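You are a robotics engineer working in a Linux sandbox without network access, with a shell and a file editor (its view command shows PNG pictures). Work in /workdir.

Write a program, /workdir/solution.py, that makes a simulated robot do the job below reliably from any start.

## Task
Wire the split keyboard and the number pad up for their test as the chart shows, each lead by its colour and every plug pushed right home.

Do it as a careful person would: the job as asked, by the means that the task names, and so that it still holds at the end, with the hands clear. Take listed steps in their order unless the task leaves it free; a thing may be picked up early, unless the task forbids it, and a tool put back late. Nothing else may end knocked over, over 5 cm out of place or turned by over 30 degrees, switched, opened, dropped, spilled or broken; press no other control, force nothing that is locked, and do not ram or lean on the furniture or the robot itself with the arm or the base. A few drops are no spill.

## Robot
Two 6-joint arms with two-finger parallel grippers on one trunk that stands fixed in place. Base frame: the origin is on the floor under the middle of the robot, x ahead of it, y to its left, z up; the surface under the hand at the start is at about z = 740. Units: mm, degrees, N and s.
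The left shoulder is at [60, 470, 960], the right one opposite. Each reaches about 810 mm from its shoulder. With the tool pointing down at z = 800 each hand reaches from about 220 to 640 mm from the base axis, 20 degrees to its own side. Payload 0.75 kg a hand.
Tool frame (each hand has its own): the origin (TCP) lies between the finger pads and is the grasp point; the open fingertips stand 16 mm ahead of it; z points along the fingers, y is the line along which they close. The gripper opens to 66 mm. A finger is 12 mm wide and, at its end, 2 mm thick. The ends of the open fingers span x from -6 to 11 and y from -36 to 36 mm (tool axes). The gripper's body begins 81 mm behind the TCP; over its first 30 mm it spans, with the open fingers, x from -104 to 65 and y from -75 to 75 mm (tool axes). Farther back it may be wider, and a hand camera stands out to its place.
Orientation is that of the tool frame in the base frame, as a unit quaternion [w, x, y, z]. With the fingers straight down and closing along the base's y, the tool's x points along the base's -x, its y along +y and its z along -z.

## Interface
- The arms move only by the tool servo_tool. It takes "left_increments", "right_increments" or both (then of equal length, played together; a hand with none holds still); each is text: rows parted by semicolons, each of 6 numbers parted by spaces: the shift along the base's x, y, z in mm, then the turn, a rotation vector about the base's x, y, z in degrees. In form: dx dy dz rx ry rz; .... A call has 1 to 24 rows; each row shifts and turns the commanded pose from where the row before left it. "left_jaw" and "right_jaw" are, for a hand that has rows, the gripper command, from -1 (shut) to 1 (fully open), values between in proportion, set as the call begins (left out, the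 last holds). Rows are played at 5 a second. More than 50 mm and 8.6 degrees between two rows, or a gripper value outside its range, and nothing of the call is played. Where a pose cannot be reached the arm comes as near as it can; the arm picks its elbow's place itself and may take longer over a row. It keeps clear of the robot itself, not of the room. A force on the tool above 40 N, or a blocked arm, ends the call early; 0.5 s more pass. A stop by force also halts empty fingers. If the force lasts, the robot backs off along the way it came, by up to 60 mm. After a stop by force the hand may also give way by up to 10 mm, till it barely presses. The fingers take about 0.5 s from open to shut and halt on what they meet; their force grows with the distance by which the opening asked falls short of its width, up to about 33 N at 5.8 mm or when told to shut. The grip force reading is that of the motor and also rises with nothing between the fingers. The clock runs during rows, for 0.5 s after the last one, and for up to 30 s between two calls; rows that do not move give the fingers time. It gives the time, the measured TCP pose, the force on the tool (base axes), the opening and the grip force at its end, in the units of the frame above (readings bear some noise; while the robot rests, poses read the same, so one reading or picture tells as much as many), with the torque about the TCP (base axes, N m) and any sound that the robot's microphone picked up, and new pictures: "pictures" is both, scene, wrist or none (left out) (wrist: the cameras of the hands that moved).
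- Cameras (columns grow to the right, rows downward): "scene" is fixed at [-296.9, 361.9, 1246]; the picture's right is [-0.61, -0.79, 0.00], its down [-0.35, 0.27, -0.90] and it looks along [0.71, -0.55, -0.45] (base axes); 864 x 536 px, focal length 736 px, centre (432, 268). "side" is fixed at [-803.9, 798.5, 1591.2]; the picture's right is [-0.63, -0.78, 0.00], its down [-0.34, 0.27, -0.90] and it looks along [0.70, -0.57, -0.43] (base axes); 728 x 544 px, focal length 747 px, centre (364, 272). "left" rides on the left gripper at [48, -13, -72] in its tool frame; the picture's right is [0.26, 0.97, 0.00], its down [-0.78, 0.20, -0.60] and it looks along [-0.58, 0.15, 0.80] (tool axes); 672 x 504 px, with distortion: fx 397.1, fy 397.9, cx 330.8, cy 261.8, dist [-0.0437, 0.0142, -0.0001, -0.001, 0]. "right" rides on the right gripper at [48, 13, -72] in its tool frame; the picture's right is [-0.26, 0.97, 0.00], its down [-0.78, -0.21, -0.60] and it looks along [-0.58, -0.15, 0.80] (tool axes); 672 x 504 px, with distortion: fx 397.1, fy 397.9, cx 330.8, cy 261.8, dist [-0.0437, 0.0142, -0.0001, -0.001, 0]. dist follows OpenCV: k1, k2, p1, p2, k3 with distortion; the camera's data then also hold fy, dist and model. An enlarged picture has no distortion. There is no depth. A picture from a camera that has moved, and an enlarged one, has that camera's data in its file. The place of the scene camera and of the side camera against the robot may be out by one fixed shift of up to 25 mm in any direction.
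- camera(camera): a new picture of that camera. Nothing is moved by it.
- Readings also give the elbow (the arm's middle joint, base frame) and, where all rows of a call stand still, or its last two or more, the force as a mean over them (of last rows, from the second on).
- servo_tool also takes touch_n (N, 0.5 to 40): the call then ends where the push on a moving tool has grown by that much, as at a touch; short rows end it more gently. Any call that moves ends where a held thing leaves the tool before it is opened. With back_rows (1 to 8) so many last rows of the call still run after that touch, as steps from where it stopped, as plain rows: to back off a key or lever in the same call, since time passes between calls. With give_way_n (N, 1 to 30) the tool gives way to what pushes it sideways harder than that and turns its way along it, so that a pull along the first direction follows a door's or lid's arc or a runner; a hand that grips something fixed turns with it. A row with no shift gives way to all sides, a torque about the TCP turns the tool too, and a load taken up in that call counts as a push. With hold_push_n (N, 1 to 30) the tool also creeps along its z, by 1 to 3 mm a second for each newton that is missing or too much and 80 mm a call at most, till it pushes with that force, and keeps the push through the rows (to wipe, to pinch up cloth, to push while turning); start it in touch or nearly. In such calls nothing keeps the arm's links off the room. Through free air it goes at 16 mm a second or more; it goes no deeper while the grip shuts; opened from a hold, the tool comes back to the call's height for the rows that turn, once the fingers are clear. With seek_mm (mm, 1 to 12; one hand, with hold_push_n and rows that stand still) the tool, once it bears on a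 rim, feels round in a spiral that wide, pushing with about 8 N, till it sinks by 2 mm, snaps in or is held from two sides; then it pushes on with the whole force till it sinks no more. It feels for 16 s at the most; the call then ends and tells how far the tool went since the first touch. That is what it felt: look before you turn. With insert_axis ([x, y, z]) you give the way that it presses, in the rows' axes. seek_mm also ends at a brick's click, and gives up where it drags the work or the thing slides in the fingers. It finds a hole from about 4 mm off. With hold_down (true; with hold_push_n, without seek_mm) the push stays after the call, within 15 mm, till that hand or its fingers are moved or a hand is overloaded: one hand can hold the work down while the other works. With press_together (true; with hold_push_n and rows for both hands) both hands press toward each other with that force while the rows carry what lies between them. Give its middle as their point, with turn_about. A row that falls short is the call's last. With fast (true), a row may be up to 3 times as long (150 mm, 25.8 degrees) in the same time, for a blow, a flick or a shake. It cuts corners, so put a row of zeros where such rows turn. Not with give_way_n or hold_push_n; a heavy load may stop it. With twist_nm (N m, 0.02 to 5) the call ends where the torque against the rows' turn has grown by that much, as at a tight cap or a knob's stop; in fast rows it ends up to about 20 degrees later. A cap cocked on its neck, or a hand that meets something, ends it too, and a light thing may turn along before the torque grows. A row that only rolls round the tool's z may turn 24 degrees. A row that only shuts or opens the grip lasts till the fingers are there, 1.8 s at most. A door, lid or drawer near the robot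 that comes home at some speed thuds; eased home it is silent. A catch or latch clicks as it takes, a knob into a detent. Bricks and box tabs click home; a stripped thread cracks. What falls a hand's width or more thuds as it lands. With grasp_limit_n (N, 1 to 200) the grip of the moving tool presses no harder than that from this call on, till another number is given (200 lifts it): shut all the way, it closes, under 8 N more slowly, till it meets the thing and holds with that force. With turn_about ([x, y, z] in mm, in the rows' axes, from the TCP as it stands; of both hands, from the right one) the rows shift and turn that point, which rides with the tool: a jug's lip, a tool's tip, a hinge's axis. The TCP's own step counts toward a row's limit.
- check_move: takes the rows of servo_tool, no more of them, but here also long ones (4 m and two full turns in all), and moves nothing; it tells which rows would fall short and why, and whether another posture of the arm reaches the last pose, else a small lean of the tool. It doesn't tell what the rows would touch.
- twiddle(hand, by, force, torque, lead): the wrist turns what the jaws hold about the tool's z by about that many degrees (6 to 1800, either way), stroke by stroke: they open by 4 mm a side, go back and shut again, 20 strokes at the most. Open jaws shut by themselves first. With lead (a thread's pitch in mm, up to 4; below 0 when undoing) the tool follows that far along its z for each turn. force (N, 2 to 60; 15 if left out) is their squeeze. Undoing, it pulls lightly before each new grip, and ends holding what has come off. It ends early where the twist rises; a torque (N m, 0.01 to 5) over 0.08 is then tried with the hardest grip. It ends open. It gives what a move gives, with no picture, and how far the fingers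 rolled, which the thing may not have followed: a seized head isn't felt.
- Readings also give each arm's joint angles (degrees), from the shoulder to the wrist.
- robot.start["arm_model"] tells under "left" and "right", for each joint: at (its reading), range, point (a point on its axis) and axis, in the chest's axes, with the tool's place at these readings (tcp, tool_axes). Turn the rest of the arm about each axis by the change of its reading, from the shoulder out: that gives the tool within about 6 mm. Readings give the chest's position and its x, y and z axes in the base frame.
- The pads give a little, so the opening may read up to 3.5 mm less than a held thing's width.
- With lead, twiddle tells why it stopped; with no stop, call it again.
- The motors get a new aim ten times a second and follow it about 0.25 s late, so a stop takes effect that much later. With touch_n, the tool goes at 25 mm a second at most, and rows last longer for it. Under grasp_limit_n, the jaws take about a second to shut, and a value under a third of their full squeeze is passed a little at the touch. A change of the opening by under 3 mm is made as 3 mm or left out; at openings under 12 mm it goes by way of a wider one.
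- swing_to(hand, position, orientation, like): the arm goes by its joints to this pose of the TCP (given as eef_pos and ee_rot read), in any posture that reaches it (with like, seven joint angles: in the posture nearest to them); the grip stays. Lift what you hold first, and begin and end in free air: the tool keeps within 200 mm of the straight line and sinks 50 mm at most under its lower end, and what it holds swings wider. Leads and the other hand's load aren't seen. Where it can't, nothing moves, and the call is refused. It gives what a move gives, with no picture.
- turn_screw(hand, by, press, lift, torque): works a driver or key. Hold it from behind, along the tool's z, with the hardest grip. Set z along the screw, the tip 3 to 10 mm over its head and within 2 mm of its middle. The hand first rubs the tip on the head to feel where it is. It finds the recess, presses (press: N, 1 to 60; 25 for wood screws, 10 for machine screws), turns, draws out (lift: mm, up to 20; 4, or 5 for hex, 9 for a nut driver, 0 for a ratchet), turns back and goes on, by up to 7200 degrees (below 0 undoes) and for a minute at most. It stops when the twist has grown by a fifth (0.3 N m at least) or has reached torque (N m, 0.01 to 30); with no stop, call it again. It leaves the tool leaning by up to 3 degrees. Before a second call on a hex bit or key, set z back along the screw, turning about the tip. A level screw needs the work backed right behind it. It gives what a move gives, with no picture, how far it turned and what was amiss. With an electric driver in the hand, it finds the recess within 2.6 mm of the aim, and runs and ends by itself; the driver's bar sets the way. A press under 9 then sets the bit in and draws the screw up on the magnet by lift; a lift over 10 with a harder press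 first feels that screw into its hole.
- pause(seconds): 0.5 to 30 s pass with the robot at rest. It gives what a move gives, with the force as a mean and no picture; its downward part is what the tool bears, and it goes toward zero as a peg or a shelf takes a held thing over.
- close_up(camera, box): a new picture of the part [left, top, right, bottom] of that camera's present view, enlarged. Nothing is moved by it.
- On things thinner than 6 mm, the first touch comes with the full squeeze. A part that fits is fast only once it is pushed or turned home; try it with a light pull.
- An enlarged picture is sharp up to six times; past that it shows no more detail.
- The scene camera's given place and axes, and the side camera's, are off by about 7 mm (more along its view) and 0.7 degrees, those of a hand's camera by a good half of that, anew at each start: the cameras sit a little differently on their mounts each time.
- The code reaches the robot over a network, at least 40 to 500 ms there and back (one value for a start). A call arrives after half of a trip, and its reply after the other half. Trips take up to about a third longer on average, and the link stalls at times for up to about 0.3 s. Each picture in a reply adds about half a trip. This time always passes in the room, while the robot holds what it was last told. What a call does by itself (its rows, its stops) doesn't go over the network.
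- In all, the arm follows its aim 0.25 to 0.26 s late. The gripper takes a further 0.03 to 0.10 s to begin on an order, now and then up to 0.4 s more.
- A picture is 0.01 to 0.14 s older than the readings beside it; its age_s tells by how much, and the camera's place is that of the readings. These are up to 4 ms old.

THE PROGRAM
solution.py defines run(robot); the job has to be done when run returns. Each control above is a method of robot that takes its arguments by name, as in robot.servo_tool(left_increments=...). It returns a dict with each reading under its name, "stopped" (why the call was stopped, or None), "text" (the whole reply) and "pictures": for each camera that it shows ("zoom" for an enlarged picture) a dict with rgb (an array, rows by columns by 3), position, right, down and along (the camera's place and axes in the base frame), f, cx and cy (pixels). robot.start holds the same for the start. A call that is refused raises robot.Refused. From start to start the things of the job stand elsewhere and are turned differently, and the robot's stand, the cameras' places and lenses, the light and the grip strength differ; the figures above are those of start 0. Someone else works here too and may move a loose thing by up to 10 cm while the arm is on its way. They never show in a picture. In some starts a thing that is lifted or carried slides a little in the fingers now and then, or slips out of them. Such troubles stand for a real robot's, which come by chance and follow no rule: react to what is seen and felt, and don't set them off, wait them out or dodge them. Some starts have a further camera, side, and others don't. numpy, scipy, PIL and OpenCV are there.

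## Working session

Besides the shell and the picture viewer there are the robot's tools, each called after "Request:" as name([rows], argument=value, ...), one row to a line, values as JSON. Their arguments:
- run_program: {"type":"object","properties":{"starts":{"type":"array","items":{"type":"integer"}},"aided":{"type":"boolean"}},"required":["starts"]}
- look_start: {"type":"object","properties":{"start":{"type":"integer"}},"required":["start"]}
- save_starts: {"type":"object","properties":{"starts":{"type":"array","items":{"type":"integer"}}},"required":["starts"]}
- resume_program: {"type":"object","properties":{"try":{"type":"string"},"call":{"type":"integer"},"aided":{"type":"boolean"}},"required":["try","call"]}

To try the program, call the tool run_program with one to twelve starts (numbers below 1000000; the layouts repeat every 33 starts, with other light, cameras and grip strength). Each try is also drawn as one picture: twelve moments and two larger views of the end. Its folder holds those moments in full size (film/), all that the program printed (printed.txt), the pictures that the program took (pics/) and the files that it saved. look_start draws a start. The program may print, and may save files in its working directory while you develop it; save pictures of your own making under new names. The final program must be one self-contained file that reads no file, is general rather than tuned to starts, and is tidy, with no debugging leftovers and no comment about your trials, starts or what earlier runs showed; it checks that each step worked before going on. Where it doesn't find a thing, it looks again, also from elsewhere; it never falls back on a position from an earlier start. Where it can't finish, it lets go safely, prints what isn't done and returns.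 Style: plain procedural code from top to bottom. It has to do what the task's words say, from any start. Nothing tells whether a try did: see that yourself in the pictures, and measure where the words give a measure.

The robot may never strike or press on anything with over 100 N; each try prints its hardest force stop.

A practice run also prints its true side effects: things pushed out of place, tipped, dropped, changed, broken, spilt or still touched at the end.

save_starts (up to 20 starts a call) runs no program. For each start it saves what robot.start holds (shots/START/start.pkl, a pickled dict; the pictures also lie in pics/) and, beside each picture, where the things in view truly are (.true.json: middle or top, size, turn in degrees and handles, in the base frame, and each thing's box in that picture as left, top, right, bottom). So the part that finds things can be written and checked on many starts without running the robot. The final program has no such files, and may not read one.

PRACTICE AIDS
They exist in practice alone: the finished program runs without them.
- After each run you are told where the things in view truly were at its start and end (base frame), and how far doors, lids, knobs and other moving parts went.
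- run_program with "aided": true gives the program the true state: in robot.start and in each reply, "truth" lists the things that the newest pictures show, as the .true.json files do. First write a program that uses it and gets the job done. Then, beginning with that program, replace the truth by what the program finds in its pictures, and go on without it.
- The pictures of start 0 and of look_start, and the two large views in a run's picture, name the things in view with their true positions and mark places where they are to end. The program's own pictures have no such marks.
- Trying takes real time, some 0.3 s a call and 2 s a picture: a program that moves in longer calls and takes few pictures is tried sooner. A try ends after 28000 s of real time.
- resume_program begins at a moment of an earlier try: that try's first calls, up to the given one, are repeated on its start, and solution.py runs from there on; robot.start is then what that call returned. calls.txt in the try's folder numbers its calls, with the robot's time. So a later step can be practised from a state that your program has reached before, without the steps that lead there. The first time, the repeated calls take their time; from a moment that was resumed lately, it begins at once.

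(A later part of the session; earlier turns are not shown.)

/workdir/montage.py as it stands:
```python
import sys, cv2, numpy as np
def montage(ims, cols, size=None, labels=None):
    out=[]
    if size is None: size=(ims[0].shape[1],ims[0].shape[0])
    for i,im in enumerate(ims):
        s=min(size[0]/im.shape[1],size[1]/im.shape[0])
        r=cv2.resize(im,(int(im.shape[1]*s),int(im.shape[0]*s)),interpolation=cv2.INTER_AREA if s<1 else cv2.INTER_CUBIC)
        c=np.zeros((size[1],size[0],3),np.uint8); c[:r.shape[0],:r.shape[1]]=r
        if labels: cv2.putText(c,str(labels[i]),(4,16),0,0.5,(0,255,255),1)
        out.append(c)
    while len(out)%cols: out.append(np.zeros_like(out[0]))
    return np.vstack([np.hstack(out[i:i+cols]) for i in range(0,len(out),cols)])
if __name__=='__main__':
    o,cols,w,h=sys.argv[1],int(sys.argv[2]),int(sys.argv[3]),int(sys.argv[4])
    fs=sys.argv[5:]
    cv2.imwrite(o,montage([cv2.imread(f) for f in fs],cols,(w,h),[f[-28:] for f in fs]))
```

```bash
cd /workdir; cat dev/plugs.py dev/fingers.py
```

```text
from faces import *  # DEV

# ---------------------------------------------------------------- the plugs
# A plug's frame: origin in its shoulder, where the pin leaves the body; x toward the tip, z up.

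TABLE = 740.0
BODY, BOOT = 28.0, 10.0  # the lengths of a plug's body and of the boot behind it
MIDDLE = np.array([-BODY / 2, 0, 0])
BODIES = {'small jack': (10.87, 10.87), 'large jack': (14.83, 14.83), 'power': (11.86, 11.86),
          'narrow usb': (15, 8.9), 'wide usb': (16, 9.9)}  # width, height
PINS = {'small jack': (14, 3.4, 3.4), 'large jack': (30, 6.25, 6.25), 'power': (9.5, 5.5, 5.5),
        'narrow usb': (6.5, 8.3, 2.6), 'wide usb': (9, 12, 4.6)}  # length, width, height
TINTS = {'red': (1, -1, 0), 'yellow': (0, 1, -1), 'blue': (-1, 0, 1),
         'white': (1 / 3, 1 / 3, 1 / 3), 'black': (-1 / 3, -1 / 3, -1 / 3)}  # mixes of red, green and blue that grow with each colour


def plug_parts(kind):
    """The corner points of the convex parts of a plug: body, boot and pin."""
    (width, height), (length, broad, thick) = BODIES[kind], PINS[kind]
    angles = np.radians(np.arange(0, 360, 15) + 7.5)
    circle = np.stack([np.cos(angles), np.sin(angles)], 1)

    def ring(x, width, height, radius):
        return np.c_[np.full(len(angles), x), np.sign(circle) * [width / 2 - radius, height / 2 - radius] + radius * circle]

    flat = 'usb' in kind
    bevel = 1.4 if flat else 1.1
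    body = [ring(x, width - 2 * less, height - 2 * less, (bevel if flat else width / 2) - less)
            for depth, less in ((0, bevel), (0.3 * bevel, 0.3 * bevel), (bevel, 0)) for x in (-depth, depth - BODY)]
    boot = [ring(x, 2 * radius, 2 * radius, radius) for x, radius in ((-BODY, 3.8), (-BODY - BOOT, 2.8))]
    pin = [ring(x, broad - 2 * less, thick - 2 * less, 0.1 if flat else broad / 2 - less)
           for x, less in ((0, 0), (length - 2, 0), (length, 0.7 if flat else 0.25 * broad))]
    return [np.vstack(part) for part in (body, boot, pin)]


def outline(view, pose, parts, spacing):
    """Points on the visible outline of a plug, their outward directions in the picture, and which lie on the pin."""
    shown = [pixels(view, place(pose, part)).astype(np.float32) for part in parts]
    hulls = [cv2.convexHull(spots, returnPoints=False)[:, 0] for spots in shown]
    rims = [spots[hull] for spots, hull in zip(shown, hulls)]
    from_ahead = place(inverse(pose), view['pose'][:3, 3])[0] > 0
    rows = []
    for index, (part, hull, rim) in enumerate(zip(parts, hulls, rims)):
        covers = rims[:1] if index else rims[1:2 + from_ahead]
        ring = np.vstack([rim, rim[:1]])
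        run = np.r_[0, np.cumsum(norm(np.diff(ring, axis=0), axis=1))]
        for at in np.arange(spacing / 2, run[-1], spacing):
            k = np.searchsorted(run, at) - 1
            share = (at - run[k]) / (run[k + 1] - run[k])
            out = (ring[k + 1] - ring[k])[::-1] * [1, -1] / (run[k + 1] - run[k])
            probe = tuple(map(float, ring[k] + share * (ring[k + 1] - ring[k]) + 2 * out))
            point = part[hull[k]] * (1 - share) + part[hull[(k + 1) % len(hull)]] * share
            if point[0] > 0.5 - BODY - BOOT and all(cv2.pointPolygonTest(cover, probe, False) < 0 for cover in covers):
                rows.append(np.r_[point, out, index])
    rows = np.array(rows)
    return rows[:, :3], rows[:, 3:5], rows[:, 5] == 2


def find_edges(view, colour, spots, outs, on_pin, reach):
    """For each point of an outline: where the nearest sharp edge lies, how sharp it is (0 to 1), and whether it is in view."""
    steps = np.arange(-int(reach) - 2, int(reach) + 3)
    sides = np.stack([-outs[:, 1], outs[:, 0]], 1)
    grid = spots[:, None] + steps[None, :, None] * outs[:, None]
    rgb = np.mean([cv2.remap(view['soft'], (grid + k * sides[:, None]).astype(np.float32), None, cv2.INTER_LINEAR,
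                             borderMode=cv2.BORDER_REPLICATE) for k in (-3, -1.5, 0, 1.5, 3)], 0)
    level, own = rgb.mean(2), rgb @ TINTS[colour]
    fall = np.where(on_pin[:, None], abs(level[:, :-2] - level[:, 2:]), own[:, :-2] - own[:, 2:]) / (level.mean(1, keepdims=True) + 15)
    crests = np.clip(fall[:, 1:-1], 0, None) * (fall[:, 1:-1] >= fall[:, :-2]) * (fall[:, 1:-1] > fall[:, 2:])
    best = np.argmax(np.sqrt(crests) * np.exp(-0.5 * (steps[2:-2] / reach) ** 2), 1)
    rows = np.arange(len(spots))
    before, at, after = (fall[rows, best + k] for k in range(3))
    offset = steps[2:-2][best] + np.clip(0.5 * (before - after) / (before - 2 * at + after - 1e-9), -1, 1)
    shown = sample(view['clear'], spots[:, None] + np.array([-3, 3])[:, None] * outs[:, None]).min(1) > 0.99
    return spots + outs * offset[:, None], shown * crests[rows, best] ** 2 / (crests[rows, best] ** 2 + 0.06 ** 2), shown


def fit_plug(view, kind, colour, guess, doubt):
    """The pose of a plug from its outline, and the share of that outline that the picture bears out."""
    parts, middle, step = plug_parts(kind), frame(origin=MIDDLE), np.zeros(6)

    def posed(step):
        return guess @ middle @ nudge(step) @ inverse(middle)

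    def offsets(step):
        return ((pixels(view, place(posed(step), points)) - edges) * outs).sum(1) / scale

    for reach in (3, 2, 1.5, 1, 0.6, 0.4):
        scale = view['focal'][0] / norm(posed(step)[:3, 3] - view['pose'][:3, 3])
        points, outs, on_pin = outline(view, posed(step), parts, 1.2 * scale)
        edges, sharp, shown = find_edges(view, colour, pixels(view, place(posed(step), points)), outs, on_pin, max(2, reach * scale))
        weight = sharp * np.where(on_pin, 0.6 if 'usb' in kind else 0.3, 1) / (reach / 4)
        step = solve(lambda step: (offsets(step) * weight)[:, None], step, doubt, 2)
    return posed(step), (sharp * np.exp(-0.5 * (offsets(step) / 0.25) ** 2)).sum() / max(shown.sum(), 0.3 * len(shown))


def colour_share(rgb, colour):
    """From 0 to 1: whether a pixel of a map of the table has a lead's colour."""
    light = rgb.mean(2)
    if colour not in ('white', 'black'):
        return np.clip((rgb @ TINTS[colour] / (light + 8) - (0.5 if colour == 'red' else 0.3)) / 0.2, 0, 1)
    plain = np.clip((0.45 - np.ptp(rgb, axis=2) / (light + 10)) / 0.1, 0, 1) * (light > 0)
    usual = np.percentile(light[plain > 0.5], 60) if plain.max() > 0.5 else 100
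    table = cv2.medianBlur(np.clip(light, 0.7 * usual, min(255, 1.3 * usual)).astype(np.uint8), 51) + 1.0
    share = plain * np.clip((light / table - 1.1) / 0.25 if colour == 'white' else (0.75 - light / table) / 0.2, 0, 1)
    return cv2.morphologyEx(share, cv2.MORPH_CLOSE, np.ones((5, 5) if colour == 'black' else (3, 3)))


def table_maps(view, colour, low, high, level):
    """Maps of a level plane, a millimetre to the pixel (rows along x): a lead's own colour, other leads' colours, what is out of view."""
    x, y = np.meshgrid(np.arange(low[0], high[0]), np.arange(low[1], high[1]), indexing='ij')
    spots = pixels(view, np.stack([x, y, 0 * x + level], -1))
    clear = sample(view['clear'], spots) > 0.99
    rgb = sample(view['rgb'], spots) * clear[..., None]
    shares = {name: colour_share(rgb, name).astype(np.float32) for name in TINTS}
    return shares.pop(colour), np.max(list(shares.values()), 0), np.float32(~clear)


def spot_plugs(view, kind, colour, low, high):
    """Where plugs of a colour seem to lie in a part of the table: (score, pose), the best first."""
    width, height = BODIES[kind]
    own, others, unseen = table_maps(view, colour, low, high, TABLE + height / 2)
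    maybe = np.maximum(own, np.maximum(0.75 * others, 0.5 * unseen))
    seeds = 2 * np.argwhere(((cv2.blur(maybe, (7, 7)) > 0.65) & (cv2.blur(own, (15, 15)) > 0.3))[::2, ::2])
    if not len(seeds):
        return []
    end, side = BODY / 2, width / 2
    # Zones around the body's middle (from and to, along and across) that should have the colour or lack it, each with a weight.
    filled = [(3 - end, 0, 2 - side, side - 2, 0.7), (0, end - 3, 2 - side, side - 2, 0.7), (-end - 14, -end - 4, -1, 1, 0.5)]
    empty = [(end + 36, end + 50, -3, 3, 0.3)]
    for sign in (-1, 1):
        empty += [(-end, end, sign * (side + 4), sign * (side + 7), 0.4), (-end - 14, -end - 5, sign * 5, sign * 8, 0.5),
                  (end + 5, end + 12, sign * 5, sign * 8, 0.5)]
    yaws = np.radians(np.arange(0, 360, 10))
    scores = np.ones((len(seeds), len(yaws)))
    for zones, wrong in ((filled, 1 - maybe), (empty, own)):
        grid = np.vstack([np.stack(np.meshgrid(np.linspace(*zone[:2], 5), np.linspace(*zone[2:4], 3)), -1).reshape(-1, 2) for zone in zones])
        weights = np.repeat([zone[4] / 15 for zone in zones], 15)
        for k, yaw in enumerate(yaws):
            scores[:, k] -= sample(wrong, (seeds[:, None] + grid @ turn([0, 0, yaw])[:2, :2].T)[..., ::-1]) @ weights
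    best, found = scores.max(1), []
    for index in np.argsort(-best)[:np.sum(best > 0.45)]:
        if all(norm(seeds[index] - seeds[other]) > 16 for other in found):
            found.append(index)
    return [(best[k], frame(turn([0, 0, yaws[scores[k].argmax()]]), np.r_[seeds[k] + low, TABLE + height / 2]) @ frame(origin=-MIDDLE))
            for k in found]
from plugs import *  # DEV

# ---------------------------------------------------------------- the fingers, in the tool frame

TOE, HEEL = np.array([-2.1, 0, 15.7]), np.array([7.6, 0, 16])  # the corners of a fingertip, far from the camera and near it
PINCH = np.array([2.75, 0, 11.5])  # where the axis of a held plug passes between the fingertips
FINGER = np.array([TOE, HEEL, (-2.1, 2.1, 15.7), (7.6, 2.1, 16), (-9, 1.9, -4), (11.9, 10.2, -4), (-19.5, 4.8, -34),
                   (16, 3.4, -24), (16.2, 18.3, -24), (-28, 7, -58), (20, 7, -50), (22, 36, -58)])  # y counts from its pad


def both_fingers(points, width):
    return [(points + (0, width / 2, 0)) * (1, side, 1) for side in (1, -1)]


def fit_mount(view, width):
    """The camera's true place on the hand, from the outline of the fingertips in a view given in the tool frame, and a quality."""
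    near, far = both_fingers(FINGER[[[4, 0], [0, 1], [3, 5]]], width)
    lines = np.vstack([near, far[:, ::-1]])
    points = (lines[:, :1] + np.diff(lines, axis=1) * np.linspace(0.1, 0.9, 12)[:, None]).reshape(-1, 3)
    along = np.diff(pixels(view, lines), axis=1)[:, 0]
    outs = np.repeat(along[:, ::-1] * [1, -1] / norm(along, axis=1)[:, None], 12, 0)
    local = place(inverse(view['pose']), points)
    shifts = np.mgrid[-11:11.1:0.8, -11:11.1:0.8, -18:18.1:2].reshape(3, -1).T
    spots = pixels(view, place(view['pose'], local + shifts[:, None]))
    light = np.log(view['soft'].mean(2) + 8)
    contrast = np.clip(sample(light, spots + 3 * outs) - sample(light, spots - 3 * outs), -0.2, 0.2).mean(1)
    step = np.r_[shifts[contrast.argmax()], 0, 0, 0]

    def seen(step):
        return pixels(view, place(view['pose'] @ nudge(step), local))

    def misses(step):
        return (((seen(step) - edges) * outs).sum(1) * sharp * 4 / reach)[:, None]

    for reach in (6, 4, 3):
        edges, sharp, _ = find_edges(view, 'black', seen(step), outs, np.zeros(len(outs), bool), reach)
        step = solve(misses, step, np.r_[4, 4, 6, np.radians([0.3] * 3)], 2)
    return view['pose'] @ inverse(nudge(step)), np.mean(sharp * (abs(misses(step)[:, 0]) < 1))
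```

```bash
cd /workdir; cat dev/motion.py dev/hooks.py
```

```text
from fingers import *  # DEV

# ---------------------------------------------------------------- moving the arms

DOWN = np.diag([-1.0, 1.0, -1.0])
JOINTS = [0, 1, 3, 4, 5, 6]  # which of the seven angles that are read belong to joints that move
SLACK = np.radians([0.6, 1.3, 0.85, 0.55, 0.3, 0.3])  # how far a joint's aim can swing before friction lets it follow
STIFFNESS = np.array([80, 250, 225, 55, 110, 35]) * 1000.0  # N mm a radian
OPEN = 66.0


def hand_pose(position, yaw=0.0, tilt=0.0, lean=0.0):
    """Fingers down, tilted forward, leant to the side and then turned about the vertical (degrees)."""
    yaw, tilt, lean = np.radians([yaw, tilt, lean])
    return frame(turn([0, 0, yaw]) @ turn([lean, 0, 0]) @ turn([0, -tilt, 0]) @ DOWN, position)


def read_pose(reply, side):
    return frame(Rotation.from_quat(np.roll(reply[side + '_ee_rot'], -1)).as_matrix(), reply[side + '_eef_pos'])


def make_arm(robot, side):
    model, chest = robot.start['arm_model'][side], np.array(robot.start['chest position'])
    axes = np.array(model['axis'])[JOINTS]
    pose = read_pose(robot.start, side)
    mount = inverse(pose) @ make_view(robot.start['pictures'][side])['pose']
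    arm = {'robot': robot, 'side': side, 'axes': axes / norm(axes, axis=1)[:, None],
           'pivots': np.array(model['point'])[JOINTS] + chest, 'rest': np.radians(model['at'])[JOINTS],
           'limits': np.radians(model['range'])[JOINTS].T,
           'tool': frame(Rotation.from_matrix(np.array(model['tool_axes']).T).as_matrix(), model['tcp'] + chest),
           'aim': pose, 'sag': np.zeros(6), 'snaps': 0,
           'stated mount': mount, 'mount': mount, 'view': make_view(robot.start['pictures'][side])}
    note(arm, robot.start)
    return arm


def note(arm, reply):
    """Takes over the readings of a reply."""
    side = arm['side']
    arm['pose'], arm['width'] = read_pose(reply, side), reply[side + '_width']
    arm['force'] = np.array(reply.get(side + '_mean force', reply[side + '_force']))
    arm['joints'] = joints_for(arm, arm['pose'], np.radians(reply[side + '_joint angles'])[JOINTS])[0]


def pose_for(arm, joints):
    """The tool's pose at these joint angles, and how it moves with each of them."""
    pose, axes, pivots = np.eye(4), [], []
    for axis, pivot, swing in zip(arm['axes'], arm['pivots'], turn(arm['axes'] * (joints - arm['rest'])[:, None])):
        axes.append(pose[:3, :3] @ axis)
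        pivots.append(place(pose, pivot))
        pose = pose @ frame(swing, pivot - swing @ pivot)
    pose = pose @ arm['tool']
    return pose, np.vstack([np.cross(axes, pose[:3, 3] - pivots).T, np.transpose(axes)])


def difference(start, end):
    """The shift and the turn from one pose to another, in the base's axes."""
    return np.r_[end[:3, 3] - start[:3, 3], turn_vector(end[:3, :3] @ start[:3, :3].T)]


def joints_for(arm, pose, joints):
    """The joint angles for a pose that lie nearest to the given ones, and whether they reach it."""
    scale = np.array([1, 1, 1, 200, 200, 200.0])
    for _ in range(50):
        now, slope = pose_for(arm, joints)
        miss, slope = difference(now, pose) * scale, slope * scale[:, None]
        if norm(miss) < 0.002:
            break
        damping = np.eye(6) * (1 + 10 * norm(miss))
        joints = np.clip(joints + np.linalg.solve(slope.T @ slope + damping, slope.T @ miss), *arm['limits'])
    return joints, norm(miss) < 0.1


def can_reach(arm, pose):
    """Whether the arm reaches a pose in its usual posture, with room left in every joint."""
    out, sense = pose[:3, 3] - arm['pivots'][0], arm['axes'][0, 2]
    swing = np.degrees(np.arctan2(out[1], out[0])) * sense
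    joints, reached = joints_for(arm, pose, np.radians([swing, 30, 90, 0, 55, swing - sense * heading(pose)]))
    room = np.minimum(joints - arm['limits'][0], arm['limits'][1] - joints)
    return reached and room.min() > np.radians(4) and joints[4] > np.radians(8)


def route(start, end, stride):
    """Evenly spaced poses up to end; the hand turns about the vertical by way of straight ahead."""
    yaws = np.radians([heading(start), heading(end)])
    first, last = (turn([0, 0, -yaw]) @ pose[:3, :3] for yaw, pose in zip(yaws, (start, end)))
    rest, shift = turn_vector(last @ first.T), end[:3, 3] - start[:3, 3]
    count = int(max(norm(shift) / stride, np.degrees(abs(yaws[1] - yaws[0]) + norm(rest)) / 8)) + 1
    return [frame(turn([0, 0, np.interp(share, (0, 1), yaws)]) @ turn(share * rest) @ first, start[:3, 3] + share * shift)
            for share in np.arange(1, count + 1) / count]


def play(arm, poses, opening=None, **options):
    """Plays the poses as rows. Gives the reply of the last call."""
    side = arm['side']
    if opening is not None:
        options[side + '_jaw'] = float(np.clip(2 * opening / OPEN - 1, -1, 1))
    for first in range(0, len(poses), 24):
        part = [arm['aim']] + poses[first:first + 24]
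        rows = [difference(a, b) * [1, 1, 1, *np.degrees([1, 1, 1])] for a, b in zip(part, part[1:])]
        options[side + '_increments'] = '; '.join(' '.join('%.4f' % value for value in row) for row in rows)
        reply = arm['robot'].servo_tool(**options)
        note(arm, reply)
        halted = reply['stopped'] or 'out of reach' in reply['text']
        arm['aim'] = arm['pose'] if halted else part[-1]
        arm['snaps'] += 'snap' in reply['text']
        trace_move(arm, reply, options, len(rows))  # DEV
        if halted:
            reply['stopped'] = halted
            break
    return reply


def aim_for(arm, joints, change, push=(0, 0, 0)):
    """What to command so that the soft joints, coming by this change, rest at these angles and give this push."""
    load = pose_for(arm, joints)[1][:3].T @ push
    way = np.clip(change / np.radians(0.08), -1, 1)
    return pose_for(arm, joints + arm['sag'] + way * SLACK / 2 + load / STIFFNESS)[0]


def go(arm, *targets, opening=None, stride=45, push=(0, 0, 0), free=True):
    """Moves through the targets; in free air it learns from how the joints lag. Gives the reply."""
    poses, before, joints, start = [], arm['joints'], arm['joints'], arm['pose']
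    for target in targets:
        for pose in route(start, target, 100):
            coming, joints = joints, joints_for(arm, pose, joints)[0]
        change, start = joints - coming, target
        poses += route(poses[-1] if poses else arm['aim'], aim_for(arm, joints, change, push), stride)
    reply = play(arm, poses + poses[-1:], opening)
    if free and not reply['stopped']:
        lag = joints_for(arm, arm['aim'], arm['joints'])[0] - arm['joints']
        way = np.where(abs(change) > np.radians(0.3), change, arm['joints'] - before)
        followed = (abs(arm['joints'] - before) > np.radians(0.12)) & (abs(way) > np.radians(0.12))
        sag = np.where(followed, lag - np.sign(way) * SLACK / 2, np.clip(arm['sag'], lag - SLACK / 2, lag + SLACK / 2))
        arm['sag'] += (sag - arm['sag']) * np.interp(np.degrees(abs(joints - before).max()), (3, 20), (0.5, 1))
    return reply


def settle(arm, target, within, tries=3, point=(0, 0, 0), **options):
    """Goes to the target and corrects till a point of the tool lies within so many millimetres along each axis."""
    for _ in range(tries):
        go(arm, target, **options)
        if (abs(place(arm['pose'], point) - place(target, point)) < within).all():
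            break


def look(arm, point=None, zoom=1.0):
    """A picture of the hand's camera; with a point, enlarged around that."""
    side = arm['side']
    if point is None:
        view = make_view(arm['robot'].camera(camera=side)['pictures'][side])
    else:
        size = np.array(arm['view']['grey'].shape[::-1])
        spot = pixels({**arm['view'], 'pose': arm['pose'] @ arm['mount']}, point)
        corner = np.clip(spot - size / zoom / 2, 0, size - size / zoom)
        box = [int(value) for value in np.r_[corner, corner + size / zoom]]
        view = make_view(arm['robot'].close_up(camera=side, box=box)['pictures']['zoom'])
    view['hand'] = view['pose'] @ inverse(arm['stated mount'])
    view['pose'] = view['hand'] @ arm['mount']
    view = hiding(view, [place(view['hand'], finger) for finger in both_fingers(FINGER, arm['width'])], 0.4)
    trace_view(arm, view)  # DEV
    return view
"""Development hooks: logging, picture keeping, checkpoints."""
import sys, os, time, pickle, cv2, numpy as np
np.set_printoptions(precision=2, suppress=True, linewidth=200)
D = {'calls': 0, 'views': 0, 'out': None, 't0': time.time(), 'truth': {}, 'moves': []}
def say(*a):
    if D['out'] is None: D['out'] = open('out.txt', 'w', buffering=1)
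    print(*[('%.2f' % x if isinstance(x, (float, np.floating)) else x) for x in a], file=D['out'])
def six(T, ref=None):
    from scipy.spatial.transform import Rotation
    if ref is not None: T = np.linalg.inv(ref) @ T
    return np.r_[T[:3, 3], np.degrees(Rotation.from_matrix(T[:3, :3]).as_rotvec())]
def trace_move(arm, reply, options, rows):
    extra = [l for l in reply['text'].split('\n') if not l.startswith(('time', 'left_', 'right_', 'chest', 'left joints', 'right joints'))]
    extra = [l[:90] for l in extra if not l.startswith('stops so far')]; opt = {k: v for k, v in options.items() if 'increments' not in k and 'jaw' not in k}
    say('    #%d %s' % (D['calls'], arm['side'][0]), rows, 'at', arm['pose'][:3, 3], 'aim', arm['aim'][:3, 3] - arm['pose'][:3, 3], 'F', np.round(arm['force']), 'w', arm['width'], opt or '', *extra, 't%.0f/%.0f' % (reply['time'], time.time() - D['t0']))
    D['moves'].append((D['calls'], arm['side'], arm['pose'], arm['aim'], arm['joints'], arm['force']))
def trace_view(arm, view):
    os.makedirs('v', exist_ok=True)
    n = view['n'] = D['calls']
    cv2.imwrite('v/%04d.png' % n, view['rgb'][:, :, ::-1].astype(np.uint8), [cv2.IMWRITE_PNG_COMPRESSION, 1])
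    meta = {k: v for k, v in view.items() if k not in ('rgb', 'soft', 'grey', 'clear')}
    meta.update(side=arm['side'], width=arm['width'], joints=arm['joints'], truth=D.get('last truth'))
    pickle.dump(meta, open('v/%04d.pkl' % n, 'wb'))
def jot(view, tag, **data):
    with open('marks.pkl', 'ab') as f: pickle.dump((view.get('n'), tag, data), f)
class Spy:
    def __init__(s, robot): s.robot = robot; s.start = robot.start; s.Refused = robot.Refused
    def __getattr__(s, name):
        if name.startswith('__'): raise AttributeError(name)
        f = getattr(s.robot, name)
        def call(**k):
            D['calls'] += 1
            r = f(**k)
            if r.get('truth'): D['last truth'] = r['truth']
            return r
        return call
    def __reduce__(s): return (int, (0,))
def checkpoint(name, state):
    pickle.dump((state, D['calls']), open('cp_%04d_%s.pkl' % (D['calls'], name.replace(' ', '_')), 'wb'))
    say('CHECKPOINT', D['calls'], name)
def restore(robot):
    """If this is a resumed try, the checkpoint whose readings match."""
    import glob
    if robot.start['time'] < 1: return None
    want = open('/workdir/tmp/resume.txt').read().split()
    start = os.getcwd().split('_start')[-1]
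    path = [p for p in want if '_start%s/' % start in p][0]
    state, D['calls'] = pickle.load(open(path, 'rb'))
    for arm in state['arms'].values(): arm['robot'] = robot
    say('RESUMED', path)
    return state
```

```bash
cd /workdir; cat dev/job.py | head -290
```

```text
from motion import *  # DEV

# ---------------------------------------------------------------- the devices

ROW = {'right half': (-8, 452, 0), 'left half': (0, 305, 0), 'number pad': (-8, 178, 0),
       'tester': (0, 0, 0), 'microphone': (0, -167, 0), 'supply': (0, -270, 0)}  # roughly where the faces stand, from the tester's
SOCKET_HEIGHT = 780.0
PARK = {'left': (280, 330, 1000), 'right': (280, -470, 1000)}
CARRY = 825.0  # a height of the hand at which it clears the leads and the plugs that are in


def fly(arm, target, opening=None):
    """Takes the empty hand to a pose in free air, over all that lies between."""
    start = arm['pose']
    level = max(900.0, min(start[2, 3], target[2, 3]))
    near = norm(start[:2, 3] - target[:2, 3]) < 110 and abs(heading(start) - heading(target)) < 30
    over = [moved(pose, (0, 0, level - pose[2, 3])) for pose in (start, target) if pose[2, 3] < level - 5 and not near]
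    return go(arm, *over, target, opening=opening)


def take_arm(job, side):
    """Gives the arm of this side, with the other one out of its way."""
    other = job['arms']['right' if side == 'left' else 'left']
    if norm(other['pose'][:3, 3] - PARK[other['side']]) > 30:
        fly(other, hand_pose(PARK[other['side']]))
    return job['arms'][side]


def calibrate(arm):
    """Finds where the camera sits on the hand, from the fingertips in the mean of some pictures of the table."""
    pictures = []
    for step in range(6):
        x, y, z = PARK[arm['side']]
        fly(arm, hand_pose((x + 20 * step, y - np.sign(y) * 50 * step, z - 20), 0, -15), OPEN)
        pictures.append(look(arm)['soft'])
        if step > 0:
            mount, quality = fit_mount({**arm['view'], 'soft': np.mean(pictures, 0), 'pose': arm['stated mount']}, arm['width'])
            say('mount', arm['side'], six(mount, arm['stated mount']), quality)  # DEV
            if quality > 0.93 - 0.06 * step:
                arm['mount'] = mount
                return


def serving(job, point):
    """The arm, and the least tilt of its hand, with which a point near the faces can be worked on."""
    for tilt in (20, 25, 30, 35):
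        for side in ('left', 'right') if point[1] > -40 else ('right', 'left'):
            if all(can_reach(job['arms'][side], hand_pose(point + shift, 0, tilt)) for shift in ((-5, 0, 10), (-70, 0, 72))):
                return side, tilt
    return 'left' if point[1] > 0 else 'right', 35


def find_row(job):
    """Finds the tester, and from it roughly where the other devices stand. Tells whether it was found."""
    arm = take_arm(job, 'right')
    for x, y in itertools.product((280, 350, 220), (-260, -330, -190)):
        fly(arm, hand_pose((x, y, 920), 0, 10), OPEN)
        face, quality = seek_face(look(arm), face_marks('tester'), frame(origin=(x + 200, y, SOCKET_HEIGHT)), (110, 70, 40))
        say('tester', six(face), quality)  # DEV
        if quality > 0.5:
            job['places'] = {device: face[:3, 3] + shift for device, shift in ROW.items()}
            return True
    return False


def find_face(job, arm, device, across, tilt):
    """Looks at a device from near by, with the hand before a point of its face. Gives the last view and the face's pose, or None."""
    marks, usual = face_marks(device), (-70, 0, 72)
    for shift, spread in ((usual, (35, 35, 25)), ((-130, 0, 120), (90, 110, 40)), ((-100, 50, 100), (80, 80, 30))):
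        guess = frame(origin=job['places'][device])
        for _ in range(3):
            fly(arm, hand_pose(place(guess, on_face(across, 0)) + shift, 0, tilt), OPEN)
            view = look(arm)
            face, quality = seek_face(view, marks, guess, spread)
            say('survey', device, six(face), quality)  # DEV
            jot(view, 'face', pose=face, centres=[m['centre'] for m in marks])  # DEV
            if quality < 0.5:
                break
            job['places'][device] = face[:3, 3]
            if shift == usual and norm(face[:3, 3] - guess[:3, 3]) < 22:
                return view, face
            guess, shift, spread = frame(origin=face[:3, 3]), usual, (20, 20, 20)
    return None


def push_to_rail(job, device):
    """Slides a keyboard back against the rail of its tray, which is to take the push on its plugs."""
    side, tilt = serving(job, job['places'][device])
    arm, tilt = take_arm(job, side), max(tilt, 25)
    seen = find_face(job, arm, device, 0, tilt)
    if seen is None:
        return
    hand = hand_pose((0, 0, 0), 0, tilt)
    hand = moved(hand, seen[1][:3, 3] - place(hand, TOE))
    go(arm, moved(hand, (-25, 0, 10)), moved(hand, (-14, 0, 0)), opening=44)
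    go(arm, hand, stride=6, free=False)
    for _ in range(16):
        slid = arm['pose'][0, 3] - hand[0, 3]
        stopped = go(arm, moved(hand, (slid + 9, 0, 0)), stride=5, push=(8, 0, 0), free=False)['stopped']
        if stopped or arm['pose'][0, 3] - hand[0, 3] < slid + 3:
            break
    slid = arm['pose'][0, 3] - hand[0, 3]
    say('pushed', device, slid, arm['pose'][:3, 3] - hand[:3, 3])  # DEV
    job['places'][device] = seen[1][:3, 3] + (slid, 0, 0)
    go(arm, moved(hand, (slid - 12, 0, 0)), moved(hand, (slid - 50, 0, 70)))


def mouth_of(socket):
    return socket['face'] @ frame(origin=on_face(socket['across'], 0))


def survey(job, socket):
    """Looks at a socket with the empty hand that is to serve it, and notes its pose and the look of the face around it."""
    device, marks = socket['device'], face_marks(socket['device'])
    socket['side'], socket['tilt'] = serving(job, job['places'][device] + on_face(socket['across'], 0))
    arm = take_arm(job, socket['side'])
    seen = find_face(job, arm, device, socket['across'], socket['tilt'])
    if seen is not None:
        view, face = seen
        views = [look(arm, place(face, on_face(socket['across'], 0)), 2.3), view]
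        doubt = np.r_[10, 10, 10, np.radians([2.5, 2.5, 3])]
        socket['face'] = fit_face(views, face, marks, (1.5, 1), 0.55, doubt, frame(origin=face[:3, 3]))[0]
        socket['patches'] = face_patches(views, socket['face'], marks)
        say('socket', device, socket['label'], socket['side'], socket['tilt'], six(socket['face']), len(socket['patches']), [m[2] for m in D['misses'] if m[0] == 'mouth' and abs(m[1][1] + socket['across']) < 1])  # DEV


# ---------------------------------------------------------------- plugs on the table

HOLD = 17.0  # how far behind its shoulder a plug is held
CORD = 4.5  # the thickness of a lead


def grasp_pose(plug, tilt, turned=0, behind=HOLD):
    """The hand's pose for taking a plug or its cord off the table, with the fingertips just down on the table."""
    hand = hand_pose((0, 0, 0), heading(plug['pose']) + turned, tilt)
    pinch = place(plug['pose'], (-behind, 0, 0)) - place(hand, PINCH)
    table = place(plug['pose'], MIDDLE)[2] - BODIES[plug['kind']][1] / 2
    return moved(hand, (*pinch[:2], table - place(hand, [TOE, HEEL])[:, 2].min()))


def backed(hand, back, up):
    return moved(hand, turn([0, 0, np.radians(heading(hand))]) @ (-back, 0, up))


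def can_take(arm, hand):
    return all(can_reach(arm, pose) for pose in (hand, backed(hand, 15, 32), backed(hand, 0, 70)))


def row_line(job, y):
    """How far ahead the devices' faces stand at this place along the row."""
    places = np.array(sorted(job['places'].values(), key=lambda point: point[1]))
    return np.interp(y, places[:, 1], places[:, 0])


def is_cramped(job, pose, behind=HOLD):
    """Whether a plug lies so near the devices that the open fingers don't fit around it."""
    pinch = place(pose, (-behind, 0, 0))
    return row_line(job, pinch[1]) - pinch[0] < 20 + 45 * abs(pose[1, 0]) + 45 * max(0, -pose[0, 0])


def crowding(plug, pose, behind=HOLD):
    """How much of the place where the fingers would come down on a plug at this pose is taken by other leads (0 to 1)."""
    side = (BODIES[plug['kind']][0] if behind < BODY else CORD) / 2 + 8
    along, across = np.meshgrid(np.linspace(-8, 8, 9) - behind, np.linspace(-side, side, 15))
    spots = place(pose, np.stack([along, across, 0 * along], -1))[..., :2] - plug['map corner']
    return sample(plug['map'], spots[..., ::-1]).mean()


def see_plug(view, colour, kinds, near, radius):
    """The plug of this colour that lies within a radius of a point, or None."""
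    fits = []
    for _, guess in spot_plugs(view, kinds[0], colour, np.int32(near[:2] - radius - 60), np.int32(near[:2] + radius + 60))[:3]:
        if norm(place(guess, MIDDLE)[:2] - near[:2]) < radius:
            for kind, flip in itertools.product(sorted(set(kinds)), (np.eye(4), frame(turn([0, 0, np.pi]), 2 * MIDDLE))):
                pose, quality = fit_plug(view, kind, colour, guess @ flip, np.r_[10, 10, 10, np.radians([4, 4, 10])])
                say('   candidate', kind, six(pose), quality)  # DEV
                if quality > 0.45 and pose[2, 3] < TABLE + 24:
                    fits.append({'colour': colour, 'kind': kind, 'pose': pose, 'quality': quality})
    if fits: jot(view, 'plug', **max(fits, key=lambda fit: fit['quality']))  # DEV
    return max(fits, key=lambda fit: fit['quality'], default=None)


def look_down_on(arm, colour, kinds, near):
    """Looks from above at a place where a plug was seen from afar. Gives the plug, with a map of what lies around it, or None."""
    poses = [backed(hand_pose((*near[:2], 885), yaw, tilt), back, 0)
             for tilt, back in ((-15, 5), (0, 15), (15, 45), (30, 90)) for yaw in (0, 45, -45)]
    fly(arm, next((pose for pose in poses if can_reach(arm, pose)), poses[-3]), OPEN)
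    view = look(arm)
    plug = see_plug(view, colour, kinds, near, 60)
    if plug is not None:
        middle = place(plug['pose'], MIDDLE)
        plug = see_plug(look(arm, middle, 2.5), colour, kinds, middle, 12)
    if plug is not None:
        corner = np.int32(middle[:2] - 160)
        _, others, unseen = table_maps(view, colour, corner, corner + 320, plug['pose'][2, 3])
        plug.update({'map': np.maximum(others, 0.04 * unseen), 'map corner': corner})
    return plug


def find_plug(job, socket):
    """Searches the table for the free plug that belongs in a socket. Gives the plug, or None."""
    colour, mate = socket['colour'], next(other for other in job['sockets'] if other['colour'] == socket['colour'] and other is not socket)
    kinds = [socket['kind']] if mate['done'] else [socket['kind'], mate['kind']]
    front, y = job['places']['tester'][0], mouth_of(socket)[1, 3]
    outward = np.sign(y - mouth_of(mate)[1, 3])
    stands = sorted(itertools.product((front - 200, front - 290), (230, 70, -110, -290, -470, -600)),
                    key=lambda stand: abs(stand[1] - y - 60) + 2 * (front - stand[0]))
    doubtful = []
    for x, y in stands + [(None, None)]:
        if x is None:
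            spots = [pose for _, pose in sorted(doubtful, key=lambda spot: -spot[0])[:6]]
        else:
            arm = take_arm(job, 'left' if y > 0 else 'right')
            fly(arm, hand_pose((max(x, 230), y, 1000), 0, min(0, x - 230) / 6), OPEN)
            view = look(arm)
            spots = []
            for score, pose in spot_plugs(view, socket['kind'], colour, np.int32([150, y - 260]), np.int32([front + 30, y + 260])):
                if mate['done'] and abs(heading(pose)) < 25 and norm(pose[:2, 3] - mouth_of(mate)[:2, 3] - (20, 0)) < 50:
                    continue
                if score > 0.66 and (mate['done'] or pose[1, 0] * outward > 0):
                    spots.append(pose)
                else:
                    doubtful.append((score, pose))
            say('overview', x, y, [six(pose)[[0, 1, 5]] for pose in spots], len(doubtful))  # DEV
            jot(view, 'points', points=[pose[:3, 3] for pose in spots])  # DEV
        for pose in spots:
            middle = place(pose, MIDDLE)
            plug = look_down_on(take_arm(job, 'left' if middle[1] > 0 else 'right'), colour, kinds, middle)
            if plug and plug['kind'] == socket['kind'] and (mate['done'] or x is None or plug['pose'][1, 0] * outward > 0):
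                return plug
    return None


def look_close(arm, plug, hand):
    """Looks at a plug from a pose of the hand just over it and fits it anew. Tells whether it still lies there."""
    fly(arm, hand, 45)
    middle = place(plug['pose'], MIDDLE)
    seen = see_plug(look(arm, middle, 1.6), plug['colour'], [plug['kind']], middle, 35)
    if seen is None or seen['pose'][:3, 0] @ plug['pose'][:3, 0] < 0.9:
        return False
    plug.update(seen)
    return True


def touch_down(arm, hand, opening):
    """Sets the fingertips down on the table and takes the weight off them."""
    settle(arm, moved(hand, (0, 0, 17)), 1.5, 2, opening=opening)
    go(arm, moved(hand, (0, 0, -1)), stride=6, free=False)
    say('down', six(arm['pose'], hand))  # DEV
    go(arm, moved(arm['pose'], (0, 0, 0.4)), free=False)
    say('eased', six(arm['pose'], hand))  # DEV


def let_go(arm, width):
    """Eases the push off, opens the fingers just enough and takes them away upward."""
    hand = arm['pose']
    go(arm, hand, free=False)
    play(arm, [arm['aim']] * 2, width + 12)
    go(arm, backed(hand, 2, 20), backed(hand, 20, 75), stride=20)


def rake(job, plug):
    """Draws a plug out from before the devices, with the shut fingertips set down behind its boot."""
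    boot = (-BODY - 6, 0, 0)
    side, tilt = serving(job, place(plug['pose'], boot) + (0, 0, 20))
    arm, hand = take_arm(job, side), hand_pose((0, 0, 0), 0, max(tilt, 25))
    if not look_close(arm, plug, moved(hand, place(plug['pose'], MIDDLE) - place(hand, HEEL) + (-35, 0, 60))):
        return
    hand = moved(hand, place(plug['pose'], boot) - place(hand, HEEL) + (7, 0, -BODIES[plug['kind']][1] / 2))
    settle(arm, moved(hand, (-14, 0, 19)), 1.5, 2, opening=0)
    go(arm, moved(hand, (0, 0, 17)), stride=6, free=False)
    hand[0, 3] = min(hand[0, 3], arm['pose'][0, 3] + 1)
    go(arm, hand, stride=6, free=False)
    hand[2, 3] = arm['pose'][2, 3] + 0.5
    way = 95 - row_line(job, hand[1, 3]) + place(hand, HEEL)[0]
    go(arm, moved(hand, (-way, 0, 0)), stride=10, free=False)
    go(arm, moved(hand, (4 - way, 0, 15)), moved(hand, (-way, 0, 90)))


def draw_out(job, plug, chance):
    """Takes a plug by its cord and draws it back, out from among the other leads."""
    pose = plug['pose']
    ways = [(crowding(plug, pose, behind) + behind / 1000 + 0.03 * chance.random(), behind, side)
            for behind in (42, 50, 58, 66) for side in PARK
            if can_take(job['arms'][side], grasp_pose(plug, 10, 0, behind)) and not is_cramped(job, pose, behind)]
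    if not ways:
        return rake(job, plug)
    _, behind, side = min(ways)
    arm, shifts = take_arm(job, side), []
    for back, across in itertools.product((35, 50, 65, 80), range(-60, 61, 15)):
```

```bash
cd /workdir; sed -n 290,530p dev/job.py; cat dev/view.py
```

```text
    for back, across in itertools.product((35, 50, 65, 80), range(-60, 61, 15)):
        shift = pose[:3, :3] @ (-back, across, 0) * (1, 1, 0)
        new = moved(pose, shift)
        if new[0, 3] > 250 and not is_cramped(job, moved(new, (10, 0, 0))) and can_reach(arm, moved(grasp_pose(plug, 10, 0, behind), shift)):
            shifts.append((sum(crowding(plug, new, at) for at in (5, HOLD, 27)) + norm(shift) / 2000 + 0.02 * chance.random(), tuple(shift)))
    if not shifts:
        return rake(job, plug)
    say('DRAW OUT', behind, side, min(shifts))  # DEV
    if look_close(arm, plug, backed(grasp_pose(plug, 10, 0, 30), 15, 50)):
        touch_down(arm, grasp_pose(plug, 10, 0, behind), CORD + 13)
        play(arm, [arm['aim']] * 4, 0)
        go(arm, moved(arm['pose'], (0, 0, 5)), moved(arm['pose'], np.add(min(shifts)[1], (0, 0, 4))), stride=10)
        let_go(arm, CORD)


def holds(arm, plug):
    return BODIES[plug['kind']][0] - 3.5 < arm['width'] < BODIES[plug['kind']][0] + 0.5


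def pick_up(arm, plug, tilt, turned=0):
    """Takes a plug off the table and lifts it. Tells whether it is in the fingers."""
    width = BODIES[plug['kind']][0]
    if not look_close(arm, plug, backed(grasp_pose(plug, tilt, turned), 15, 32)):
        return False
    hand = grasp_pose(plug, tilt, turned)
    touch_down(arm, hand, width + 13)
    play(arm, [arm['aim']] * 4, 0)
    plug['held'] = inverse(arm['pose']) @ plug['pose']
    say('gripped', arm['width'], six(plug['held'], frame(DOWN)) * [-1, 1, -1, 1, 1, 1])  # DEV
    if not holds(arm, plug):
        let_go(arm, width)
        return False
    go(arm, moved(hand, (0, 0, CARRY - hand[2, 3])), stride=20)
    return holds(arm, plug)


def put_down(arm, plug, pose):
    """Lays the held plug on the table, placed and turned as the pose is."""
    flat = frame(turn([0, 0, np.radians(heading(pose))]), (*pose[:2, 3], TABLE + BODIES[plug['kind']][1] / 2))
    hand = flat @ inverse(plug['held'])
    go(arm, *[moved(pose, (0, 0, CARRY - pose[2, 3])) for pose in (arm['pose'], hand)], moved(hand, (0, 0, 14)), stride=25)
    for height in (6, 1, -4, -9):
        if go(arm, moved(hand, (0, 0, height)), stride=6, free=False)['stopped'] or arm['pose'][2, 3] > hand[2, 3] + height + 2:
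            break
    go(arm, moved(arm['pose'], (0, 0, 1.5)), free=False)
    let_go(arm, BODIES[plug['kind']][0])


def bring_in_reach(job, plug, socket):
    """Lays a plug where the hand that serves its socket can take it."""
    pose, server = plug['pose'], job['arms'][socket['side']]
    places = [frame(turn([0, 0, np.radians(np.clip(heading(pose), -yaw, yaw))]), (x, y, pose[2, 3]))
              for x in np.arange(job['places']['tester'][0] - 90, 240, -30) for y in pose[1, 3] + np.arange(-180, 181, 30) for yaw in (90, 45)]
    places.sort(key=lambda new: norm(new[:3, 3] - pose[:3, 3]) + 500 * crowding(plug, new))
    ways = [(side, tilt, turned) for turned in (0, 180) for tilt in (20, 10, 0) for side in PARK
            if can_take(job['arms'][side], grasp_pose(plug, tilt, turned))]
    for new in places:
        there = {**plug, 'pose': new}
        away = np.sign(new[1, 3] - server['pivots'][0, 1])
        if all(can_take(server, moved(grasp_pose(there, socket['tilt']), shift)) for shift in ((0, 0, 0), (30, 30 * away, 0))):
            for side, tilt, turned in ways:
                if can_take(job['arms'][side], grasp_pose(there, tilt, turned)):
                    say('RELOCATE', side, tilt, turned, six(new))  # DEV
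                    arm = take_arm(job, side)
                    if pick_up(arm, plug, tilt, turned):
                        put_down(arm, plug, new)
                    return


# ---------------------------------------------------------------- plugging in

def see_held(arm, plug):
    """Fits the plug in the fingers anew. Gives the enlarged view, or None if the plug isn't there."""
    if not holds(arm, plug):
        return None
    view, held = look(arm, place(arm['pose'], PINCH - (8, 0, 0)), 1.9), plug['held']
    square = frame(turn([0, np.arctan2(held[2, 0], -held[0, 0]), 0]) @ DOWN, held[:3, 3] * (1, 0, 1))
    doubt = np.r_[3, 0.6, 2, np.radians([2, 5, 1.5])]
    pose, quality = fit_plug(view, plug['kind'], plug['colour'], view['hand'] @ square, doubt)
    jot(view, 'plug', kind=plug['kind'], colour=plug['colour'], pose=pose, quality=quality, hidden=True)  # DEV
    plug['held'] = inverse(view['hand']) @ pose
    say('held', six(plug['held'], frame(DOWN)) * [-1, 1, -1, 1, 1, 1], quality)  # DEV
    return view if quality > 0.4 else None


def see_both(arm, plug, socket, reaches, doubt):
    """Fits the held plug and the face before it anew. Gives how many patches of the face agree, or None if the plug is lost."""
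    view = see_held(arm, plug)
    if view is None:
        return None
    parts = [place(view['hand'] @ plug['held'], part) for part in plug_parts(plug['kind'])]
    views = [hiding(each, parts, 0.3) for each in (view, look(arm))]
    doubt = np.r_[[doubt] * 3, np.radians([0.5] * 3)]
    socket['face'], found, shown = fit_face(views, socket['face'], socket['patches'], reaches, 0.7, doubt)
    for v in views: jot(v, 'face', pose=socket['face'], centres=[m['centre'] for m, _ in found])  # DEV
    say('face', six(socket['face']), shown, len(found), ''.join(m['name'][0] for m, _ in found), max([norm(m[2]) for m in D['misses']]))  # DEV
    return len(found)


def pin_tip(plug):
    return plug['held'] @ frame(origin=(PINS[plug['kind']][0], 0, 0))


def hand_for(plug, mouth, tip):
    """The hand's pose that holds the plug in line with a socket, its tip at this point of the mouth's frame."""
    return mouth @ frame(origin=tip) @ inverse(pin_tip(plug))


def tip_in(arm, plug, mouth):
    return (inverse(mouth) @ arm['pose'] @ pin_tip(plug))[:3, 3]


def enter(arm, plug, mouth):
    """Feels the pin into the mouth with a light push, along the camera's line of sight. Tells whether it sank in."""
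    sight = -place(inverse(mouth), (hand_for(plug, mouth, (0, 0, 0)) @ arm['mount'])[:3, 3])
    sight /= sight[0]
    settle(arm, hand_for(plug, mouth, -2.5 * sight), (1.5, 0.7, 0.7), 3, pin_tip(plug)[:3, 3], stride=6)
    say('ready', tip_in(arm, plug, mouth) + 2.5 * sight)  # DEV
    go(arm, hand_for(plug, mouth, 0.7 * sight), stride=3, free=False)
    drift = np.zeros(3)
    for step in range(14):
        tip = tip_in(arm, plug, mouth)
        say('feel', step, tip[0], (tip - tip[0] * sight)[1:], arm['force'])  # DEV
        if tip[0] > 3:
            return True
        around = max(0, 0.45 * np.sqrt(step) - 0.3) * np.array([0, np.cos(2.4 * step), np.sin(2.4 * step)])
        wanted = min(tip[0] + 0.5, 1.5) * sight * (0, 1, 1) + around + (tip[0] + 0.5, 0, 0)
        if go(arm, hand_for(plug, mouth, wanted - drift), push=(4 + 0.3 * step) * mouth[:3, 0], free=False)['stopped']:
            break
        drift += 0.4 * np.clip(tip_in(arm, plug, mouth) - wanted, -2, 2) * (0, 1, 1)
    return False


def push_home(arm, plug, mouth):
    """Pushes the plug in, harder and harder, straight along its axis."""
    length, force = PINS[plug['kind']][0], 4
    for _ in range(16):
        tip = tip_in(arm, plug, mouth)
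        ahead = np.clip(length - 1 - tip[0], 1, 6 if force < 12 else 1)
        stopped = go(arm, hand_for(plug, mouth, (tip[0] + ahead, 0, 0)), push=force * mouth[:3, 0], stride=4, free=False)['stopped']
        now = tip_in(arm, plug, mouth)
        say('push', force, now, arm['snaps'], arm['force'])  # DEV
        if now[0] - tip[0] < 2.5 or now[0] > length - 2:
            force += 8
        if stopped or force > 30 or not holds(arm, plug):
            break


def insert(arm, plug, socket):
    """Brings the held plug to its socket and pushes it home. Tells whether it snapped in."""
    if see_held(arm, plug) is None:
        return False
    start, hand = arm['pose'], hand_for(plug, mouth_of(socket), (-22, 0, 0))
    go(arm, moved(start, (min(0, hand[0, 3] - 40 - start[0, 3]), 0, 0)), moved(hand, (-40, 0, CARRY - hand[2, 3])),
       moved(hand, (-10, 0, 15)), stride=25)
    go(arm, hand)
    if not see_both(arm, plug, socket, (6, 3, 1.5, 1), 5):
        return False
    for attempt in range(3):
        go(arm, hand_for(plug, mouth_of(socket), (-12, 0, 0)), stride=10)
        if not see_both(arm, plug, socket, (3, 1.5, 1), 2):
            return False
        if attempt == 0: checkpoint('enter', {**D['job'], 'plug': plug, 'socket': socket})  # DEV
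        mouth, snaps = mouth_of(socket), arm['snaps']
        if enter(arm, plug, mouth):
            push_home(arm, plug, mouth)
        p2, s2 = dict(plug), dict(socket); see_both(arm, p2, s2, (3, 1.5, 1), 2); say('SEEN', plug['kind'], socket['device'], attempt, arm['snaps'] > snaps, tip_in(arm, p2, mouth_of(s2)) - (PINS[plug['kind']][0] * (arm['snaps'] > snaps), 0, 0))  # DEV
        if arm['snaps'] > snaps:
            return True
        go(arm, hand_for(plug, mouth, tip_in(arm, plug, mouth) * (0, 1, 1) - (4, 0, 0)), stride=6, free=False)
    return False


# ---------------------------------------------------------------- the job

CHART = [('white', 'tester', 'MIC'), ('white', 'microphone', 'OUT'), ('black', 'tester', 'POWER'), ('black', 'supply', 'OUT'),
         ('red', 'left half', 'LINK'), ('yellow', 'tester', 'PAD'), ('yellow', 'number pad', 'USB'), ('red', 'right half', 'LINK'),
         ('blue', 'tester', 'KEYS'), ('blue', 'left half', 'USB')]


def plug_in(job, socket):
    """Finds the plug that belongs in a socket, frees it if need be, and pushes it home."""
    missed = False
    for _ in range(5):
        plug = find_plug(job, socket)
        if plug is None:
            return
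        say('PLUG', plug['colour'], plug['kind'], six(plug['pose']), plug['quality'], socket['device'], 'row', row_line(job, plug['pose'][1, 3]), 'crowd', crowding(plug, plug['pose']))  # DEV
        if is_cramped(job, plug['pose']):
            say('RAKE')  # DEV
            rake(job, plug)
        elif missed or crowding(plug, plug['pose']) > 0.08:
            draw_out(job, plug, job['chance'])
            missed = False
        elif not can_take(job['arms'][socket['side']], grasp_pose(plug, socket['tilt'])):
            bring_in_reach(job, plug, socket)
        elif not pick_up(arm := take_arm(job, socket['side']), plug, socket['tilt']):
            missed = True
        elif insert(arm, plug, socket):
            let_go(arm, BODIES[plug['kind']][0])
            socket['done'] = True
            return
        else:
            put_down(arm, plug, moved(mouth_of(socket), (-110, 0, 0)))
            return  # DEV


def run(robot):
    robot = Spy(robot)  # DEV
    job = restore(robot)  # DEV
    if job is None:  # DEV
        job = {'arms': {side: make_arm(robot, side) for side in PARK}, 'chance': np.random.default_rng(0),
               'sockets': [{'colour': colour, 'device': device, 'label': label, 'done': False,
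                            'kind': FACES[device]['sockets'][label][0], 'across': FACES[device]['sockets'][label][1]}
                           for colour, device, label in CHART]}
        for arm in job['arms'].values():
            calibrate(arm)
        find_row(job)
        for device in FACES:
            if 'screws' in FACES[device]:
                push_to_rail(job, device)
            for socket in sorted(job['sockets'], key=lambda socket: socket['across']):
                if socket['device'] == device:
                    survey(job, socket)
    D['job'] = job  # DEV
    for socket in job['sockets']:
        if socket.get('tried'): continue  # DEV
        checkpoint(socket['colour'] + ' ' + socket['device'], job)  # DEV
        if all('face' in other for other in job['sockets'] if other['colour'] == socket['colour']):
            plug_in(job, socket)
        socket['tried'] = True  # DEV
        if not socket['done']:
            print('Not done: the %(colour)s lead is not in the %(label)s socket of the %(device)s.' % socket)
            if sum(s.get('tried', 0) and not s['done'] for s in job['sockets']) > 1: break  # DEV
    for side, arm in job['arms'].items():
        fly(arm, hand_pose(PARK[side]), OPEN)
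"""view.py RUN n1,n2,.. [cols] [w] : pictures with overlays"""
import sys,pickle; sys.path.insert(0,'/workdir/dev'); sys.path.insert(0,'/workdir')
from job import *
from montage import montage
def load(run,n):
    m=pickle.load(open(f'/workdir/runs/{run}/v/{n:04d}.pkl','rb')); rgb=cv2.imread(f'/workdir/runs/{run}/v/{n:04d}.png')[:,:,::-1].copy()
    rgb=rgb.astype(np.float32); m.update(rgb=rgb,soft=cv2.GaussianBlur(rgb,(0,0),1.0),grey=rgb.mean(2),clear=np.ones(rgb.shape[:2],np.float32))
    return hiding(m,[place(m['hand'],f) for f in both_fingers(FINGER,m['width'])],0.4)
def marks(run):
    out=[]
    try:
        with open(f'/workdir/runs/{run}/marks.pkl','rb') as f:
            while True: out.append(pickle.load(f))
    except (EOFError,FileNotFoundError): return out
def line(im,pts,c,closed=True): cv2.polylines(im,[np.int32(np.reshape(pts,(-1,2))*16)],closed,c,1,cv2.LINE_AA,4)
def overlay(v,ms,gain=1.4):
    im=np.clip(v['rgb'][:,:,::-1]*gain,0,255).astype(np.uint8).copy()
    for n,tag,d in ms:
        if n!=v['n']: continue
        if tag=='plug':
            for part in plug_parts(d['kind']): line(im,cv2.convexHull(pixels(v,place(d['pose'],part)).astype(np.float32)),(0,255,0))
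            if d.get('hidden'):
                for f in both_fingers(FINGER,v['width']): line(im,cv2.convexHull(pixels(v,place(v['hand'],f)).astype(np.float32)),(255,128,0))
        if tag=='face':
            cs=d.get('centres',[])
            for c in d.get('shown',[]): cv2.circle(im,tuple(np.int32(pixels(v,place(d['pose'],c)))),6,(0,0,255),1)
            for c in cs: cv2.circle(im,tuple(np.int32(pixels(v,place(d['pose'],c)))),3,(0,255,255),-1)
        if tag=='points':
            for c in d['points']: cv2.circle(im,tuple(np.int32(pixels(v,c))),3,(255,0,255),-1)
    return im[::-1,::-1]
if __name__=='__main__':
    ims=[];lab=[];rest=[]
    for a in sys.argv[1:]:
        if ':' not in a: rest.append(a); continue
        run,ns=a.split(':'); run=run.replace('_','_start'); ms=marks(run)
        for n in ns.split(','):
            v=load(run,int(n.rstrip('p'))); ims.append(overlay(v,[] if n.endswith('p') else ms)); lab.append(a.split(':')[0]+' '+n)
    cols=int(rest[0]) if rest else 3; w=int(rest[1]) if len(rest)>1 else 500
    cv2.imwrite('/workdir/tmp/m.png',montage(ims,cols,(w,w*3//4),lab))
```

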